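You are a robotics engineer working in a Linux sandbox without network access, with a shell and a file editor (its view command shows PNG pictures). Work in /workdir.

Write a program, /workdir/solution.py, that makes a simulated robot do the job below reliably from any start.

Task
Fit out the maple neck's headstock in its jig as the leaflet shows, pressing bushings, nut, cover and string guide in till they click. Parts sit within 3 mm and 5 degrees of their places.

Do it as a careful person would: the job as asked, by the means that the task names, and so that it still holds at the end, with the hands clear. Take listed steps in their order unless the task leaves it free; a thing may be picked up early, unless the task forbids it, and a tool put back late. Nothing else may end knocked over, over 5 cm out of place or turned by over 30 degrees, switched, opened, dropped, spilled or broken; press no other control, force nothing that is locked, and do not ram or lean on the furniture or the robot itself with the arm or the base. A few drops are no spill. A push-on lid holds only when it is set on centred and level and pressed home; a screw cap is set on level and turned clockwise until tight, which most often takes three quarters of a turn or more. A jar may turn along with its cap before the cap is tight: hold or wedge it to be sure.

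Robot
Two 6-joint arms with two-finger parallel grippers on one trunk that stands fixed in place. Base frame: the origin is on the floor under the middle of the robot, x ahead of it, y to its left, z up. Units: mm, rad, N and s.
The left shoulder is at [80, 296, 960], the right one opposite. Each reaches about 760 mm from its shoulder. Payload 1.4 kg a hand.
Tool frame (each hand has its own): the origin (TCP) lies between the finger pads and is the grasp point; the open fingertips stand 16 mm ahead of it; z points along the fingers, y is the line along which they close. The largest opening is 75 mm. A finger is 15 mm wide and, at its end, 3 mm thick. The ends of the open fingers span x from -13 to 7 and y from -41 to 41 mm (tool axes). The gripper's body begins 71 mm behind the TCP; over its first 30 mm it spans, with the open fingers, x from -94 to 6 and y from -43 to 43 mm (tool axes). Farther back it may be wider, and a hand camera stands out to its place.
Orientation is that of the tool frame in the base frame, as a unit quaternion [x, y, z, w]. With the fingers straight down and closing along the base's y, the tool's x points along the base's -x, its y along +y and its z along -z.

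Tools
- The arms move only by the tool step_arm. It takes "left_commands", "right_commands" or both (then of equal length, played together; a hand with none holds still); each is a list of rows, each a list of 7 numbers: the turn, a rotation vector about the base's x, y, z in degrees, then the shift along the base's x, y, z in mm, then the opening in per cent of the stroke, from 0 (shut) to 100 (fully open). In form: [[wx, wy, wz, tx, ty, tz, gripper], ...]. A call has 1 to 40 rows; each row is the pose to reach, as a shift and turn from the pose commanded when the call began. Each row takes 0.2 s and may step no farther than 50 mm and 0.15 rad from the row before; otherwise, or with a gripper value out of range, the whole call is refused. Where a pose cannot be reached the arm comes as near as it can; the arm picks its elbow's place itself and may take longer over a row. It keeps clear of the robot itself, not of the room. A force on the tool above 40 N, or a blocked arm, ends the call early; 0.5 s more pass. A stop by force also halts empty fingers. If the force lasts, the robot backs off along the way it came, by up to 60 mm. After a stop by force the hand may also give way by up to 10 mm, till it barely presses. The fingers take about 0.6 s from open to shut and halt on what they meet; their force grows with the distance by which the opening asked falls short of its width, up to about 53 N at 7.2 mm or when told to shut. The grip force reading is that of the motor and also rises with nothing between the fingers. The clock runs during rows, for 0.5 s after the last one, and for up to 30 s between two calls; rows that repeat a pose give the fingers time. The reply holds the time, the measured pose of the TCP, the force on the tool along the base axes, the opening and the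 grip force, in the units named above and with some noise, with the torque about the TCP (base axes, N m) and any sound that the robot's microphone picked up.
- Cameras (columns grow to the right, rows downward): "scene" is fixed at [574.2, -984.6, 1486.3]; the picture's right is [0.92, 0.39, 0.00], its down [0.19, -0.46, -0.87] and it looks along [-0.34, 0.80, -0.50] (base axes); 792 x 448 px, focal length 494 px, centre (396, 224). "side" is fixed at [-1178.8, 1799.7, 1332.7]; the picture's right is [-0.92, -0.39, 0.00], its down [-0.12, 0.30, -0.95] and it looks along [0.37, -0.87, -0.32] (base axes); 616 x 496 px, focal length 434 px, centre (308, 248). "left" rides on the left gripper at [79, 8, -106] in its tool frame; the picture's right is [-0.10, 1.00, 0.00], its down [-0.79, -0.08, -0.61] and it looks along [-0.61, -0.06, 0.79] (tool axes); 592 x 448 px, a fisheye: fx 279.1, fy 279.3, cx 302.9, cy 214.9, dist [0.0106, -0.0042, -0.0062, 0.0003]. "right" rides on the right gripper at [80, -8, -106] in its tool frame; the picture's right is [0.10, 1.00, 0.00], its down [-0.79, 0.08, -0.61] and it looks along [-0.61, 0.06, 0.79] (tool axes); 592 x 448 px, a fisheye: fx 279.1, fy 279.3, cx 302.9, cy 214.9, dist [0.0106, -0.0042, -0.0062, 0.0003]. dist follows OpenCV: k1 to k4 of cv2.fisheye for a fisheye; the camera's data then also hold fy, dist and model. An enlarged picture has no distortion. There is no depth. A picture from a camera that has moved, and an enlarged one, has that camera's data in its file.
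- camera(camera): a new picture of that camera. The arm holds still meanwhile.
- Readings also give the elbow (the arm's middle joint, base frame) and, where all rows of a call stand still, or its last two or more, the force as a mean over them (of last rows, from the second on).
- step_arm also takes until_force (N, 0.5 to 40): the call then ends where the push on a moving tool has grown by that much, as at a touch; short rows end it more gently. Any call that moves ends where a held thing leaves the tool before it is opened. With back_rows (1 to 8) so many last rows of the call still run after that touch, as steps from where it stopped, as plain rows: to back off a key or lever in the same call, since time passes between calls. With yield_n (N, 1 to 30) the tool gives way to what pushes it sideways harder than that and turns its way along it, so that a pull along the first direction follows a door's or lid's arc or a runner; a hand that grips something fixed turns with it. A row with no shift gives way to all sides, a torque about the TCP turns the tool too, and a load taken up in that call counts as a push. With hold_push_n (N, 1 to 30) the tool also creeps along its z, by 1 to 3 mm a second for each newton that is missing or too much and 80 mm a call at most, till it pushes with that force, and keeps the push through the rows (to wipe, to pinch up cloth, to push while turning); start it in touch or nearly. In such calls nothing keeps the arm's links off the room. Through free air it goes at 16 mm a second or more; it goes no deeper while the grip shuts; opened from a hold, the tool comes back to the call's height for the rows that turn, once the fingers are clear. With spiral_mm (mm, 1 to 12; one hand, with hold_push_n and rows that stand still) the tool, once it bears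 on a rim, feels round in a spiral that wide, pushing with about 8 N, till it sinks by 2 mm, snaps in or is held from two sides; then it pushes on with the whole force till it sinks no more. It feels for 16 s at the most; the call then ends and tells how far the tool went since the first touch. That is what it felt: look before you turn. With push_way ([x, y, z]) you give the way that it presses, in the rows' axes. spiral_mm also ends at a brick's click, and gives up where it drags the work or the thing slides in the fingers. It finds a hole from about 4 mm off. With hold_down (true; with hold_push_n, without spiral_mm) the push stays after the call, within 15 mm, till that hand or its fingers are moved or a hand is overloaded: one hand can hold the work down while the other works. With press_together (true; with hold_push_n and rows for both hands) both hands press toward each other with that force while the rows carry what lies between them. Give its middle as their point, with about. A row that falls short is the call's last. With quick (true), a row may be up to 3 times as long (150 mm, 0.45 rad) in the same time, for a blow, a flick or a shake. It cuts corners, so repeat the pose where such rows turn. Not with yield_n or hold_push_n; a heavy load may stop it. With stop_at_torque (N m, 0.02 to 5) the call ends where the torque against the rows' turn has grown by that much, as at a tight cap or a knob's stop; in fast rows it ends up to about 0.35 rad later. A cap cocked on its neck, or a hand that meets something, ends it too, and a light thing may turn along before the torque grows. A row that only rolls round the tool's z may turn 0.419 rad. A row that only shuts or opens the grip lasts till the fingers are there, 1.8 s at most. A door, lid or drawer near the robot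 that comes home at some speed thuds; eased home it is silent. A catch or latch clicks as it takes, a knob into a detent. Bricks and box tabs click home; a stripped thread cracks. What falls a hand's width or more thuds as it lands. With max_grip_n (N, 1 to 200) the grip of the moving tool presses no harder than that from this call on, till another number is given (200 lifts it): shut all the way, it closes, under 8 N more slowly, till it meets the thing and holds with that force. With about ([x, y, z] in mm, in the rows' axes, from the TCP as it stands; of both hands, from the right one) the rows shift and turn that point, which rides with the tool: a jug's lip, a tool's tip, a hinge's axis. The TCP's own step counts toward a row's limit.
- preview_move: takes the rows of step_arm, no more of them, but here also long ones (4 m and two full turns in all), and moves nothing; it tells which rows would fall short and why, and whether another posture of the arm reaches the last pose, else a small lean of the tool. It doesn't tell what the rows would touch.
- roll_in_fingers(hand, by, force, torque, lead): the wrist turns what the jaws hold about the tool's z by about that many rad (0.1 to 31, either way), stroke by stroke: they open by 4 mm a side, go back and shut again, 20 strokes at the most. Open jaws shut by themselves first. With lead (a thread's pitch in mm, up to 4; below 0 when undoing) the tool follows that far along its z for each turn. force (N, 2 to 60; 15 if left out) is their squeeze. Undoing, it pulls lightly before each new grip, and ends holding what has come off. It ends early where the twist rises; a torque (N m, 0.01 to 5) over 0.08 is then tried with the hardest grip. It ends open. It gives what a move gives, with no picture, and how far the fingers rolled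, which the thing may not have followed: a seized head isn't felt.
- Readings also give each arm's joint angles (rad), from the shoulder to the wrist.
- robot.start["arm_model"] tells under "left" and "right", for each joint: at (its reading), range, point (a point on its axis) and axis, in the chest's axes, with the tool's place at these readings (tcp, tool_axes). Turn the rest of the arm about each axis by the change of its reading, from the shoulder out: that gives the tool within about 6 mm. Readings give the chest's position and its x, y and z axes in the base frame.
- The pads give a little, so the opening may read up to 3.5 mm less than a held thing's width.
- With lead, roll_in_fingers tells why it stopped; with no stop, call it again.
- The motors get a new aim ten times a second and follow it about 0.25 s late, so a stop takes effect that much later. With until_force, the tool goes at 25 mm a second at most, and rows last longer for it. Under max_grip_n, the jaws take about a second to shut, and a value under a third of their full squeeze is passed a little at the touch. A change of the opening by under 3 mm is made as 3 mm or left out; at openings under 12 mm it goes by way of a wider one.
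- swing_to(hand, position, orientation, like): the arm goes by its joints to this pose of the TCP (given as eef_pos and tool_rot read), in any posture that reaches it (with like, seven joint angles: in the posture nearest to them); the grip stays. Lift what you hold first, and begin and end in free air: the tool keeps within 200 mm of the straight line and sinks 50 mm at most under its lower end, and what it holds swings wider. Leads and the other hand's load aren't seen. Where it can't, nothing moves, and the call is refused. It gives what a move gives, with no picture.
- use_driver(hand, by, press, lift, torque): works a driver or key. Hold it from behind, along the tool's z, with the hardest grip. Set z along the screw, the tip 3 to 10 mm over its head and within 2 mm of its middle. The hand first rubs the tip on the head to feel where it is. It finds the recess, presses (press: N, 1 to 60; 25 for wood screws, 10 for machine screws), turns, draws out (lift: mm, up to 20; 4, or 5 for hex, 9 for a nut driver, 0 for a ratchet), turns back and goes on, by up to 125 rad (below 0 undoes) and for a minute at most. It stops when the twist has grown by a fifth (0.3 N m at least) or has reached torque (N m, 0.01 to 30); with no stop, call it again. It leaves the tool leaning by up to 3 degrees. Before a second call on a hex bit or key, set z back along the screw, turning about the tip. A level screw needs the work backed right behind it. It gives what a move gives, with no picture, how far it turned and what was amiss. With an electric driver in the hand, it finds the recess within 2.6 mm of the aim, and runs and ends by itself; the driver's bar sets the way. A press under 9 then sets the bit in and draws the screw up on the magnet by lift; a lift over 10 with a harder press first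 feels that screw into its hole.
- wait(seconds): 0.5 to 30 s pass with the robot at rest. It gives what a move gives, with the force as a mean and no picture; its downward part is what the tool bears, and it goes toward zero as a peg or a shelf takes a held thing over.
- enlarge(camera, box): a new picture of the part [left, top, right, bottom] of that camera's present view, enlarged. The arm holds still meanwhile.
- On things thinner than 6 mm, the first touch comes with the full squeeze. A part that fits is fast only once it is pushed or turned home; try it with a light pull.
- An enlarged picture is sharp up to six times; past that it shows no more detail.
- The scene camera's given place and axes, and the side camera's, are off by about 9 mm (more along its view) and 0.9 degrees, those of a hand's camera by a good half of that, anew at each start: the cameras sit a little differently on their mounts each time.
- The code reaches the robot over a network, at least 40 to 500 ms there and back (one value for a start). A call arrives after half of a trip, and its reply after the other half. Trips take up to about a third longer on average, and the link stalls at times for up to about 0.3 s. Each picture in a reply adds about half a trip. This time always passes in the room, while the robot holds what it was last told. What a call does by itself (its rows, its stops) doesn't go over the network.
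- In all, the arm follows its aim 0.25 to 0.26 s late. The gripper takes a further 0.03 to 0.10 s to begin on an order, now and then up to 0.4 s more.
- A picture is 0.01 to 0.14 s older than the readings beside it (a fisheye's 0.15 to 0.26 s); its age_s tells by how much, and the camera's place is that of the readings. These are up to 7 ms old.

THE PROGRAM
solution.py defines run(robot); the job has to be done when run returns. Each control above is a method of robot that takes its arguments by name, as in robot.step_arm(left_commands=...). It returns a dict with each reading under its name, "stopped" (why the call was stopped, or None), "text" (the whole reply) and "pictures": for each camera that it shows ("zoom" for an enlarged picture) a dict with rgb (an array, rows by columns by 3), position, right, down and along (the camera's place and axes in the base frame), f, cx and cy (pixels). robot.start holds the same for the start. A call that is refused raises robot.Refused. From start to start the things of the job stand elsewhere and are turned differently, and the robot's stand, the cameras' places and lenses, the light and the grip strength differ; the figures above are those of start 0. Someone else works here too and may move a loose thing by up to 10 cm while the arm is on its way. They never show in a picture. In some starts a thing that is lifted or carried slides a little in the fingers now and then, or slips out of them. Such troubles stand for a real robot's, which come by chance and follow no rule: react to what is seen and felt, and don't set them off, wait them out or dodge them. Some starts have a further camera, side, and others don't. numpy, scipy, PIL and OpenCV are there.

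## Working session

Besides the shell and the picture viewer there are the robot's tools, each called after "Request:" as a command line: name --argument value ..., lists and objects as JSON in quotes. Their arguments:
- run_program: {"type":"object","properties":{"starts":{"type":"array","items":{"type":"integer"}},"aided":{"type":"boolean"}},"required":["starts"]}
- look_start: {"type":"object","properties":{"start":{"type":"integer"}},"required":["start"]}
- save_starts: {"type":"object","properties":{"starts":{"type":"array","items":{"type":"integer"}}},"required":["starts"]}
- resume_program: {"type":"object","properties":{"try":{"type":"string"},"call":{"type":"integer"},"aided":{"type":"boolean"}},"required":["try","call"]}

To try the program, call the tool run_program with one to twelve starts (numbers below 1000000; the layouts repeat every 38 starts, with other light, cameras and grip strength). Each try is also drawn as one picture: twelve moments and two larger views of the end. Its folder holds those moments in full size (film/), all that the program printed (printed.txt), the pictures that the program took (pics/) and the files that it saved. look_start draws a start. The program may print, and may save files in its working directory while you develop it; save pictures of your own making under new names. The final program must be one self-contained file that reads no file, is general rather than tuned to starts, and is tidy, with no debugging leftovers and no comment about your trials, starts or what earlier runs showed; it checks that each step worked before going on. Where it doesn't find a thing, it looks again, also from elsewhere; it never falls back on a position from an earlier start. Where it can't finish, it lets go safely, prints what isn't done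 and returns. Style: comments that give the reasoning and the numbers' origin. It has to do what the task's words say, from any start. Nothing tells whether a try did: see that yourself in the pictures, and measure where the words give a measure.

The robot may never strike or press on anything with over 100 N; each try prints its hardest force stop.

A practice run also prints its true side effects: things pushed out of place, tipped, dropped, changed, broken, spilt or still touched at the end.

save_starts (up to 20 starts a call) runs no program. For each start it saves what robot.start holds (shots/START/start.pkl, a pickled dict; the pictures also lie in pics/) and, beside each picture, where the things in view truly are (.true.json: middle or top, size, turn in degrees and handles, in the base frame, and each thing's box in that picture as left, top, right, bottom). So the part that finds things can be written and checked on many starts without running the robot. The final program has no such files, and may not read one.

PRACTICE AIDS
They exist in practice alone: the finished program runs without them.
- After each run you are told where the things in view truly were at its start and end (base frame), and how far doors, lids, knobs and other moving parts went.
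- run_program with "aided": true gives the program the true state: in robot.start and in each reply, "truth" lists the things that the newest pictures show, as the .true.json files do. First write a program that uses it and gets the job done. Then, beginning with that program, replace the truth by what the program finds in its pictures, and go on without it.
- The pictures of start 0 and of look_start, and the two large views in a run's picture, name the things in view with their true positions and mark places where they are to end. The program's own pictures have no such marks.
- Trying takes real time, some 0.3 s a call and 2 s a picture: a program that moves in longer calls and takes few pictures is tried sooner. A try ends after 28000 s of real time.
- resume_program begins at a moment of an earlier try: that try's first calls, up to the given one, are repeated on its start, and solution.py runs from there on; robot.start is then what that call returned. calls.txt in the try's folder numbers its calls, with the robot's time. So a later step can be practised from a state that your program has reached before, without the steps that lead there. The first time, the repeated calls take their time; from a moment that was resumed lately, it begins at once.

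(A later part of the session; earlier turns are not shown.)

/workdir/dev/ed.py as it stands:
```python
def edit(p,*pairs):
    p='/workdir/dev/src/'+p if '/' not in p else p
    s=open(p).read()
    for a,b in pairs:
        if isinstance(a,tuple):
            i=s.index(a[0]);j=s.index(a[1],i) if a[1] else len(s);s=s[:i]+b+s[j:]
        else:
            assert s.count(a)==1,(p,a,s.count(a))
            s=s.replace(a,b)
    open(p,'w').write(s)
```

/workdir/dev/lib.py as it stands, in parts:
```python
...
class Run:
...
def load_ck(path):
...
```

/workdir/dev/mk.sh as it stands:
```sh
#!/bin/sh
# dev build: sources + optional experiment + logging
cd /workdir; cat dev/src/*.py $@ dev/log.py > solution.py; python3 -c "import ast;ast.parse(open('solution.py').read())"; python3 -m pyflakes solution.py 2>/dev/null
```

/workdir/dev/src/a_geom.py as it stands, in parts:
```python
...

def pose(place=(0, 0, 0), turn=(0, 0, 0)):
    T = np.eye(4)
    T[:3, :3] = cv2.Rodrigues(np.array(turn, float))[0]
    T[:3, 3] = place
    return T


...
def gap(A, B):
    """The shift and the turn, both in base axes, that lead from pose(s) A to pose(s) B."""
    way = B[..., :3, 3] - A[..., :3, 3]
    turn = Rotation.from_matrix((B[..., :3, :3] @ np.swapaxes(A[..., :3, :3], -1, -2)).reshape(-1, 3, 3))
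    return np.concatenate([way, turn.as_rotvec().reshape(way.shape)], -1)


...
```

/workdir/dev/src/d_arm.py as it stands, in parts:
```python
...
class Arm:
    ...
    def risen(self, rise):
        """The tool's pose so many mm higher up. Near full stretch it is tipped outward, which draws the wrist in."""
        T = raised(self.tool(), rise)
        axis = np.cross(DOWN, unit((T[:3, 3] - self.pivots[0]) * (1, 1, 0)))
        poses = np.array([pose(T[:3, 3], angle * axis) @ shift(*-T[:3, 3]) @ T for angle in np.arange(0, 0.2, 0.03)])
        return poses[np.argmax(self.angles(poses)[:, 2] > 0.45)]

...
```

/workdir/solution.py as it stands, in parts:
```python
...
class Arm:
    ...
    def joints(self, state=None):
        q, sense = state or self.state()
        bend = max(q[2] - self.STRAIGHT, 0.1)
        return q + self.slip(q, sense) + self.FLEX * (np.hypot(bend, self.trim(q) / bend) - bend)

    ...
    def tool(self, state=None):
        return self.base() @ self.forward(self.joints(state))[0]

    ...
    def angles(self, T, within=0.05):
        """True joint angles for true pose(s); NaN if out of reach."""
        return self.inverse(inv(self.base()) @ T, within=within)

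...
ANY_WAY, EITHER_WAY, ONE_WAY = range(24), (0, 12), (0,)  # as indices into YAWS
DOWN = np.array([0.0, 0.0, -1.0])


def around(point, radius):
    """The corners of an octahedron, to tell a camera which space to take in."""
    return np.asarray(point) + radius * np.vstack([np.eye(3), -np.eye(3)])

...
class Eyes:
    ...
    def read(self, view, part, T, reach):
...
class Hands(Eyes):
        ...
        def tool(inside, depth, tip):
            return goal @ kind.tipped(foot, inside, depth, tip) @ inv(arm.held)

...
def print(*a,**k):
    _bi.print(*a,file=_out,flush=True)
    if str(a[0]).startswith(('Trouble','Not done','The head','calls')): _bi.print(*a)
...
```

```bash
cd /workdir; cat dev/src/h_neck.py dev/src/i_run.py
```

```text
# --------------------------------------------------------------------------- carrying the neck

POSTS = POCKET + HEADS.top - NECK_SEAT  # how far above its seat the neck meets the posts
CRADLE_END = 568.0  # along the neck: on this edge of the cradle it turns while its head is up


class NeckCarry:
    """Both hands take the neck to the jig and lay its heel in the cradle. Then the right one lowers the headstock.

    A far jig is reached only with the fingers leaning outward. The neck creeps in any grip that is
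    not flat on its sides, so it is gripped upright and rolled along with the hands.
    """

    WEIGHT = 5.0  # N, from how far the arms sink under it
    HIGH = POSTS + 28  # two arms that hold one thing keep their height only to some 10 mm

    def __init__(self, eyes):
        self.eyes, self.bench, self.arms = eyes, eyes.bench, eyes.arms
        self.right, self.left = self.arms
        self.start, self.seat = self.bench.neck.T, raised(self.bench.jig.T, NECK_SEAT)
        self.seat[:2, 3] = np.mean([carry(head.T, (0, 0, 30)) for head in self.bench.all_of(HEADS)], 0)[:2]
        self.openings = {self.right: 62, self.left: 73}  # the neck is 44 and 55 mm wide at the hands
        plans = {}
        for self.roll in range(0, 19, 2):
            plans[self.roll] = (self.choose(self.right, (135, 128, 160), 90),
                                self.choose(self.left, (480, 440, 400), -90))
        self.roll = min(plans, key=lambda roll: (roll / 8) ** 2 + sum(cost for cost, _ in plans[roll]))
        self.grips = {arm: grip for arm, (_, grip) in zip(self.arms, plans[self.roll])}
        for arm, grip in self.grips.items():  # DEV
            print('neck grip', arm.side, 'roll', self.roll, 'y %.0f tilt %.0f room %.2f' % (grip[1, 3], lean_of(grip @ spin(y=180)), arm.room(self.over(POSTS) @ grip)))  # DEV
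        self.bias = {arm: np.zeros(3) for arm in self.arms}  # what each hand's aim has been found to need

    def over(self, head, heel=0.0, back=0.0, aside=0.0, roll=0.0):
        """The rolled neck's pose with its headstock's middle and its heel's low edge so high over their seats.

        It is drawn `back` mm toward its head, and the heel lies `aside` mm outward.
        """
        roll = max(roll, self.roll)
        pitch, yaw = np.degrees([heel + 29 * np.sin(np.radians(roll)) - head, -aside]) / CRADLE_END
        return self.seat @ shift(0, -back, head + 3) @ spin(pitch, 0, yaw) @ spin(y=-roll) @ shift(z=-3)

    def choose(self, arm, places, yaw):
        """The best grip (tool pose in the neck's frame) at one of the places along the neck, and its cost."""
        tilts = range(-10, 41, 5)  # farther tilted, the camera would meet the posts
        grid = np.array(list(itertools.product(places, tilts)))
        grips = np.array([shift(y=y) @ pinch(18, 6, tilt, yaw) for y, tilt in grid])
        stations = self.start, self.over(self.HIGH, 30, 10, 9), self.over(self.HIGH), self.over(self.roll / 2)
        tools = np.array([T @ grips for T in stations])
        points = hand_points(self.openings[arm]) @ np.swapaxes(tools[..., :3, :3], -1, -2) + tools[..., None, :3, 3]
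        clear = self.bench.clearance(points, self.bench.neck).min((0, 2))
        cost = (3 * np.maximum(0, 1 - arm.room(tools).min(0) / 0.2) ** 2 + 3 * np.maximum(0, 1 - clear) ** 2
                + (((grid - (places[0], 0)) / (150, 50)) ** 2).sum(1))
        return cost.min(), grips[cost.argmin()]

    def holders(self):
        return [arm for arm in self.arms if arm.held is not None]

    def rehearse(self):
        """Where the posts seem to the right arm when it is bent as it will be with the neck, which will hide them."""
        arm = self.right
        arm.opening = self.openings[arm]
        self.eyes.go(arm, turned(self.over(POSTS + 18) @ self.grips[arm], arm.pivots[0], [-9])[0])
        tips = self.over(POSTS)[:3, 3]
        return carry(inv(self.eyes.lined_up(arm, self.bench.jig, (0, 0, PLATE), 75).error), tips) - tips

    def see(self, arm, T, spread):
        view = hide_fingers(arm.look(around(carry(arm.tool(), (25, 0, 0)), 90)))
        place = view.tool[:3, 3]
        fit = Fit(NECK, [view], T, spread, 3.0, frame=shift(*place))
        for pitch in (0, 4, -4, 8, -8, 12, -12):  # it may have slid, or swung down at its other end
            if fit.support < 0.7:
                guess = shift(*place) @ spin(x=pitch) @ shift(*-place) @ T
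                fit = max(fit, locate(NECK, view, guess, place, 12, 3, (0, -5, -10)), key=lambda other: other.support)
        print('   neck', arm.side, s6(shift(*-view.tool[:3, 3]) @ fit.T @ inv(T) @ shift(*view.tool[:3, 3])), '%.2f %d' % (fit.support, fit.count), 'w %.1f' % arm.width)  # DEV
        if fit.support < 0.55:
            raise Failure(f'the neck is not at the {arm.side} hand')
        return fit.T

    def regard(self, arm):
        """See how the neck sits in a hand. Gives its pose."""
        T = self.see(arm, arm.tool() @ arm.held, (2, 2, 2, 0.04, 0.04, 0.02))
        arm.held = inv(arm.tool()) @ T
        print('      at', s6(inv(self.seat) @ T), 'elbow %.2f' % arm.q[2])  # DEV
        return T

    def handy(self, arm, T):
        """The neck's pose T, rolled as far as the arm needs to reach its grip."""
        rolls = range(19) if T[2, 3] > BENCH + 15 else [0]  # on the bench there is no room to roll
        poses = np.array([T @ shift(z=18) @ spin(y=-roll) @ shift(z=-18) for roll in rolls])
        return poses[np.minimum(arm.room(shift(z=40) @ poses @ self.grips[arm]), 0.1).argmax()]

    def take(self, T, arms):
        """Grip the neck, which lies at T, with those of the arms that don't hold it yet."""
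        free, seen = [arm for arm in arms if arm.held is None], {}
        self.eyes.busy = list(arms)
        for arm in free:
            arm.opening = self.openings[arm]
            arm.travel(raised(self.handy(arm, T) @ self.grips[arm], 40), max(CRUISE + 30, T[2, 3] + 60))
        for arm in free:
            seen[arm] = self.handy(arm, self.see(arm, T, (2, 2, 1, 0.005, 0.005, 0.01)))
            arm.land(seen[arm] @ self.grips[arm], (0, 0, 0), (1.5, 1.5))
        for arm in free:
            arm.opening, arm.held = 0, inv(arm.tool()) @ seen[arm]
        run_arms({arm: [arm.q_aim] for arm in arms})
        for arm in arms:
            self.regard(arm)
            arm.load = self.WEIGHT / 2

    def goal(self, arm, T):
        """The hand's pose that has the neck at T. The grip keeps its planned turn, so that no errors add up."""
        tool = T @ self.grips[arm]
        tool[:3, 3] = (T @ inv(arm.held))[:3, 3] + self.bias[arm]
        return tool

    def bring(self, way, step):
        """Carry the neck through a list of poses."""
        plans = {arm: [arm.tool()] for arm in self.holders()}
        for T in way:
            count = max(len(between(poses[-1], self.goal(arm, T), step)) for arm, poses in plans.items())
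            for arm, poses in plans.items():
                poses += between(poses[-1], self.goal(arm, T), count=count)
        run_arms({arm: arm.aims(arm.through(poses[1:] + poses[-1:] * 2)) for arm, poses in plans.items()})
        if any(arm.width < 30 for arm in plans):
            raise Failure('a hand has lost the neck')

    def set_heel(self):
        """Lay the heel between the cradle's cheeks, which stand 12 mm high and leave it 2.7 mm on each side.

        Rolled by 8 degrees or more, its near edge dips in from well outside, and it slides home against the near cheek.
        """
        left, end = self.left, (-29, CRADLE_END, 0)
        for aside in (9, 14, 6, 18):
            left.load = self.WEIGHT / 2
            self.bring([self.over(self.HIGH, 26, 10, aside, 8)] * 2 + [self.over(self.HIGH, 8, 10, aside, 8)], 8)
            print('   heel', carry(inv(self.seat) @ self.regard(left), end) - end)  # DEV
            left.load = 0
            self.bring([self.over(self.HIGH, 0, 10, aside, 8), self.over(self.HIGH, -3, 10, -9, 8),
                        self.over(self.HIGH, -3, 10, -5)], 3)
            off = carry(inv(self.seat) @ self.regard(left), end) - end
            print('   heel down', off)  # DEV
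            if off[2] < 5 and off[0] < 4:
                return
        raise Failure('the heel does not go into the cradle')

    def hover(self, offset, height):
        """Come down to `height` over the seat, again and again, till the holes are within about 1 mm of the posts.

        The hand comes from the side each time, so that the base joint takes up its play the same way.
        """
        arm, loop = self.right, ((11, 0), (11, 14), (11, 14), (11, 0), (0, 0))
        for count in range(1, 13):
            self.bring([self.over(height + up, 0, back, -6) for up, back in loop], 4)
            miss = (self.over(height) - self.regard(arm))[:3, 3] + offset
            print('   miss', height, miss, self.bias[arm])  # DEV
            if max(norm(miss[:2]) / 1.1, -miss[2] / 3.5) < 0.9 + 0.1 * count:
                return
            # The neck turns about its heel, so the holes move 1.3 times as far as the hand. Heights scatter most.
            self.bias[arm] = np.clip(self.bias[arm] + miss / (1.3, 1, 2) / min(0.7 + 0.5 * count, 3), -14, 14)

    def lower_head(self, offset):
        """Lower the headstock over the posts, which the holes clear by 2.2 mm, and then over their collars."""
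        arm = self.right
        rows = 21 * np.sin(np.radians(self.roll))  # the near holes lie so much lower, the far ones higher
        offset = offset + (0, 0, 1.5)  # the links bend under the load, unread
        self.bias[arm] = offset + (0, 3, 0)  # the heel drags in the cradle

        def height():
            return (self.regard(arm) - self.seat)[2, 3] - offset[2]

        for aside in [np.zeros(3)] * 2 + list(ring(0, 0, 0, 2.5, 7)[[0, 3, 6, 2, 5, 1, 4]]):
            if height() < POSTS - rows - 5:
                break
            arm.load = 0.65 * self.WEIGHT
            self.bring([self.over(POSTS + rows + 14, 0, 0, -6)], 4)
            self.hover(offset + aside, POSTS + rows + 5)
            self.bring([self.over(POSTS - rows - 5, 0, 0, -6)], 3)
            arm.load = 0.35 * self.WEIGHT
            self.bring([self.over(POSTS - rows - 9, 0, 0, -6)], 3)
        else:
            raise Failure('the posts do not enter the holes')
        arm.load, self.bias[arm] = 0, offset
        rest = self.over(1.5 * rows, 0, 0, -6)  # its near edge rests on the machine heads
        self.bring([rest], 3)
        # The collars are 7 mm high and leave under 1 mm of play. Strokes to and fro pass the place where it drops.
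        for way in ring(0, 0, 0, 1, 7)[[0, 3, 6, 2, 5, 1, 4] * 2]:
            print('   down', 1.5 * rows)  # DEV
            if height() < 1.5 * rows + 1.2:
                break
            arm.push(shift(*2 * way) @ self.goal(arm, rest), 3 * way + DOWN, (0, 0, 0), 6)
        arm.ease()

    def release(self, arms):
        """Open slowly, so that a rolled neck settles flat in the fingers, and rise."""
        for part in (0, 0.15, 0.3, 1):
            for arm in arms:
                arm.opening, arm.load, arm.held = self.openings[arm] - 16 * (1 - part), 0, None
            run_arms({arm: [arm.q_aim] * 2 for arm in arms})
        for arm in arms:
            arm.move(raised(arm.tool(), 50), 10)

    def carry_across(self):
        self.take(self.start, self.arms)
        self.bring([raised(self.start, 15)], 5)
        self.bring([raised(self.start, NECK_SEAT + self.HIGH)] * 2, 15)
        for arm in self.arms:
            self.regard(arm)
        self.bring([self.over(self.HIGH, 30, 10)], 20)
        self.bias[self.right][2] = 0.6 * (self.over(self.HIGH) - self.regard(self.right))[2, 3]
        self.set_heel()
        self.release([self.left])
        self.eyes.park(self.right)

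    def measure(self):
        """See how the neck lies on the jig, free of the hands."""
        arm, middle = self.right, carry(self.seat, (0, 20, HEADSTOCK))
        self.eyes.go(arm, vantage(arm, middle, 85, 10))
        view = self.bench.mask(arm.look(around(middle, 80)))
        fit = locate(NECK, view, self.seat, middle, 20, 3, range(0, 36, 7))
        if fit.support < 0.6:
            raise Failure('the neck is not on the jig')
        flat = shift(*fit.T[:3, 3]) @ spin(z=yaw_of(fit.T))
        level = Fit(NECK, [view], flat, (3, 3, 3, 0.005, 0.005, 0.01), 2.0)  # it tells the height better
        print('neck', s6(inv(self.seat) @ fit.T), s6(inv(self.seat) @ level.T), '%.2f %.2f %d' % (fit.support, level.support, fit.count))  # DEV
        self.bench.neck = Thing(NECK, (level if level.support > fit.support - 0.05 else fit).T)
        return self.bench.neck.T, view

    def see_posts(self, neck, view):
        """See that a post stands in each hole, and where."""
        view.uncover()
        hide_fingers(view)
        for head in self.bench.all_of(HEADS):
            post = neck @ shift(z=-NECK_SEAT) @ head.seat
            fit = Fit(POST, [view], post, (1.5, 1.5, 0.3, 0.002, 0.002, 0.002), 2.0, neck[2, 3] + HEADSTOCK + 0.5)
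            print('post', s6(inv(post) @ fit.T), '%.2f %d' % (fit.support, fit.count))  # DEV
            if fit.support < 0.5:
                raise Failure('a post does not stand in its hole')
            head.T = fit.T

    def run(self):
        offset = self.rehearse()
        self.carry_across()
        for _ in range(4):
            try:
                self.lower_head(offset)
            except Failure:
                print('MISHAP in lower_head')  # DEV
                if self.right.width > 30:  # one that has slipped out is simply taken up again
                    raise
            self.release([self.right])
            T, view = self.measure()
            if abs(T[2, 3] - self.seat[2, 3]) < 2.8 and lean_of(inv(self.seat) @ T) < 0.9:
                return self.see_posts(T, view)
            self.take(T, [self.right])
        raise Failure('the neck does not come to lie flat')

    def retreat(self):
        """After a mishap: lay the neck back where it was taken."""
        for arm in self.holders():
            if arm.width < 30:
                self.release([arm])
        T = self.regard(self.holders()[0]) if self.holders() else self.bench.neck.T
        if abs(T[2, 3] - BENCH) > 3 or lean_of(T) > 1:
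            self.take(T, self.arms)
            top = self.seat[2, 3] + self.HIGH
            self.bias = {arm: np.zeros(3) for arm in self.arms}
            if T[0, 3] > self.seat[0, 3] - 100:
                self.bring([raised(self.regard(self.right), 20), self.over(self.HIGH, 30, 10)], 4)
            else:
                self.bring([raised(T, 20)], 4)
            self.bring([raised(self.start, top - BENCH)] * 2 + [raised(self.start, 12)], 15)
            for arm in self.arms:
                arm.load = 0
            self.bring([self.start], 3)
        if self.holders():
            self.release(self.holders())

# --------------------------------------------------------------------------- the job

# The seats, in the jig's frame and in the neck's. The buttons point outward. The far row comes first.
HEAD_SEATS = [shift(x, y, POCKET) @ spin(z=0 if x > 0 else 180) for x, y in HOLES[::-1]]
NECK_SEATS = {BUSHINGS: [shift(x, y, HEADSTOCK - BUSHINGS.entry) for x, y in HOLES[::-1]],
              NUTS: [shift(*NUT_SLOT, FRETBOARD - NUTS.entry)],
              COVERS: [shift(*COVER_SLOT, HEADSTOCK - COVERS.entry)],
              GUIDES: [shift(*GUIDE_HOLE, HEADSTOCK - GUIDES.entry)]}


class Job(Hands):
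    """The leaflet's steps."""

    def fill(self, kind, base, seats, middle):
        """Fit a part in each seat, and check them all together."""
        parts = self.bench.all_of(kind)
        for _ in range(4):
            for seat in seats:
                if not any(part.seat is not None and norm((part.seat - seat)[:3, 3]) < 1 for part in parts):
                    self.install(kind, base, seat)
            views = self.views_of(base, middle)
            astray = [part for part in parts if not self.is_seated(views, part, base.T @ part.seat)]
            if kind.press is not None:  # these have clicked, or were seen to be home
                return
            # Handling a part that is well seated can only do harm, so a doubt is first checked from close by.
            astray = [part for part in astray
                      if not self.is_seated(self.views_of(base, part.seat[:3, 3]), part, base.T @ part.seat)]
            if not astray:
                return
            for part in astray:
                part.lose(part.T[:3, 3])
        raise Failure(f'not every {kind.name} stays in its place')

    def fit_heads(self):
        self.fill(HEADS, self.bench.jig, HEAD_SEATS, (0, 0, PLATE))

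    def lower_neck(self):
        for _ in range(4):
            carrier = NeckCarry(self)
            try:
                return carrier.run()
            except Failure:
                print('MISHAP', __import__('sys').exc_info()[1])  # DEV
                carrier.retreat()
            self.find_neck(carrier.start, 30)
            self.fit_heads()
        raise Failure('the neck does not go onto the jig')

    def fit_on_neck(self, kind):
        seats = NECK_SEATS[kind]
        self.fill(kind, self.bench.neck, seats, np.mean(seats, 0)[:3, 3])

    def finish(self):
        """Lay down whatever is still in a hand, and take the hands away."""
        for arm in self.busy:
            with contextlib.suppress(Failure):
                if arm.part:
                    self.put_away(arm)
            with contextlib.suppress(Failure):
                if arm.held is not None:  # the neck, or a part that could not be carried off: straight down with it
                    place = arm.tool()[:3, 3]
                    hang = place[2] - (arm.tool() @ arm.held)[2, 3]
                    arm.load = 0
                    arm.move(raised(arm.tool(), min(0, self.bench.ground(place) + max(hang, 18) - place[2])), 4)
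                    arm.grip(min(arm.width + 16, 75))
                    arm.held = None
        for arm in self.busy:
            try:
                arm.travel(self.rest_pose(arm), CRUISE + 30)
            except Failure:
                with contextlib.suppress(Failure):
                    arm.swing(arm.angles(self.rest_pose(arm)))
        self.busy = []

    def steps(self):
        return [('finding the things', lambda: (self.calibrate(), self.survey())),
                ('the machine heads', self.fit_heads),
                ('the neck', self.lower_neck),
                ('the bushings', lambda: self.fit_on_neck(BUSHINGS)),
                ('the nut', lambda: self.fit_on_neck(NUTS)),
                ('the truss rod cover', lambda: self.fit_on_neck(COVERS)),
                ('the string guide', lambda: self.fit_on_neck(GUIDES))]


def run(robot):
    job = Job(robot)
    steps, setbacks = job.steps(), 0
    while steps and setbacks < 5:  # a step that is begun again leaves alone what it has done
        try:
            steps[0][1]()
            checkpoint(job, str(8 - len(steps)))  # DEV
            steps.pop(0)
        except Exception as failure:  # whatever has gone wrong, the hands must be freed
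            print(f'Trouble with {steps[0][0]}: {failure}.')
            __import__('traceback').print_exc(file=_out)  # DEV
            setbacks += 1
            job.finish()
    job.finish()
    print('Not done: ' + ', '.join(name for name, _ in steps) if steps else 'The headstock is fitted out.')
```

```bash
cd /workdir; python3 - <<'E'
exec(open('/workdir/dev/ed.py').read())
edit('a_geom.py',("""- poses

def pose(""","""- poses

DOWN = np.array([0.0, 0.0, -1.0])


def pose("""))
E
sh dev/mk.sh; grep -n "^DOWN" solution.py
cat > dev/t_risen.py <<'E'
exec(open('/workdir/dev/q.py').read())
d='/workdir/runs/061_start69';r=Run(d);job=load_ck(d+'/ck_2.pkl');arm=job.right
runs=[x for x in r.log['notes'] if x['kind']=='run' and 'let_go' in x['who'] and x['side']=='right']
for x in runs[:14]:
    arm.q,arm.q_aim=x['q'],x['aims'][-1]
    T=arm.risen(41);print(x['n'],x['who'],arm.tool()[:3,3].round(),'elbow %.2f'%arm.joints()[2],np.degrees(gap(arm.tool(),T)[3:]).round(1),arm.angles(T)[2].round(2))
E
python3 dev/t_risen.py
```

```text
42:DOWN = np.array([0.0, 0.0, -1.0])
93 ['run', 'ease', 'let_go'] [ 595. -322.  795.] elbow 0.95 [0. 0. 0.] 0.85
94 ['run', 'grip', 'let_go'] [ 595. -322.  794.] elbow 0.95 [0. 0. 0.] 0.85
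95 ['run', 'move', 'let_go'] [ 596. -322.  839.] elbow 0.84 [0. 0. 0.] 0.66
110 ['run', 'ease', 'let_go'] [ 595. -361.  796.] elbow 0.89 [0. 0. 0.] 0.78
111 ['run', 'grip', 'let_go'] [ 595. -362.  797.] elbow 0.89 [0. 0. 0.] 0.78
112 ['run', 'move', 'let_go'] [ 597. -361.  844.] elbow 0.77 [0. 0. 0.] 0.54
127 ['run', 'ease', 'let_go'] [ 594. -402.  796.] elbow 0.62 [-0.3 -1.7 -0. ] 0.6
128 ['run', 'grip', 'let_go'] [ 595. -401.  796.] elbow 0.63 [-0.3 -1.7 -0. ] 0.61
149 ['run', 'ease', 'let_go'] [ 592. -398.  794.] elbow 0.92 [0. 0. 0.] 0.82
150 ['run', 'grip', 'let_go'] [ 592. -398.  794.] elbow 0.92 [0. 0. 0.] 0.82
151 ['run', 'move', 'let_go'] [ 593. -398.  836.] elbow 0.81 [0. 0. 0.] 0.62
166 ['run', 'ease', 'let_go'] [ 554. -325.  796.] elbow 0.96 [0. 0. 0.] 0.85
167 ['run', 'grip', 'let_go'] [ 554. -324.  796.] elbow 0.95 [0. 0. 0.] 0.85
168 ['run', 'move', 'let_go'] [ 555. -326.  841.] elbow 0.85 [0. 0. 0.] 0.67
```

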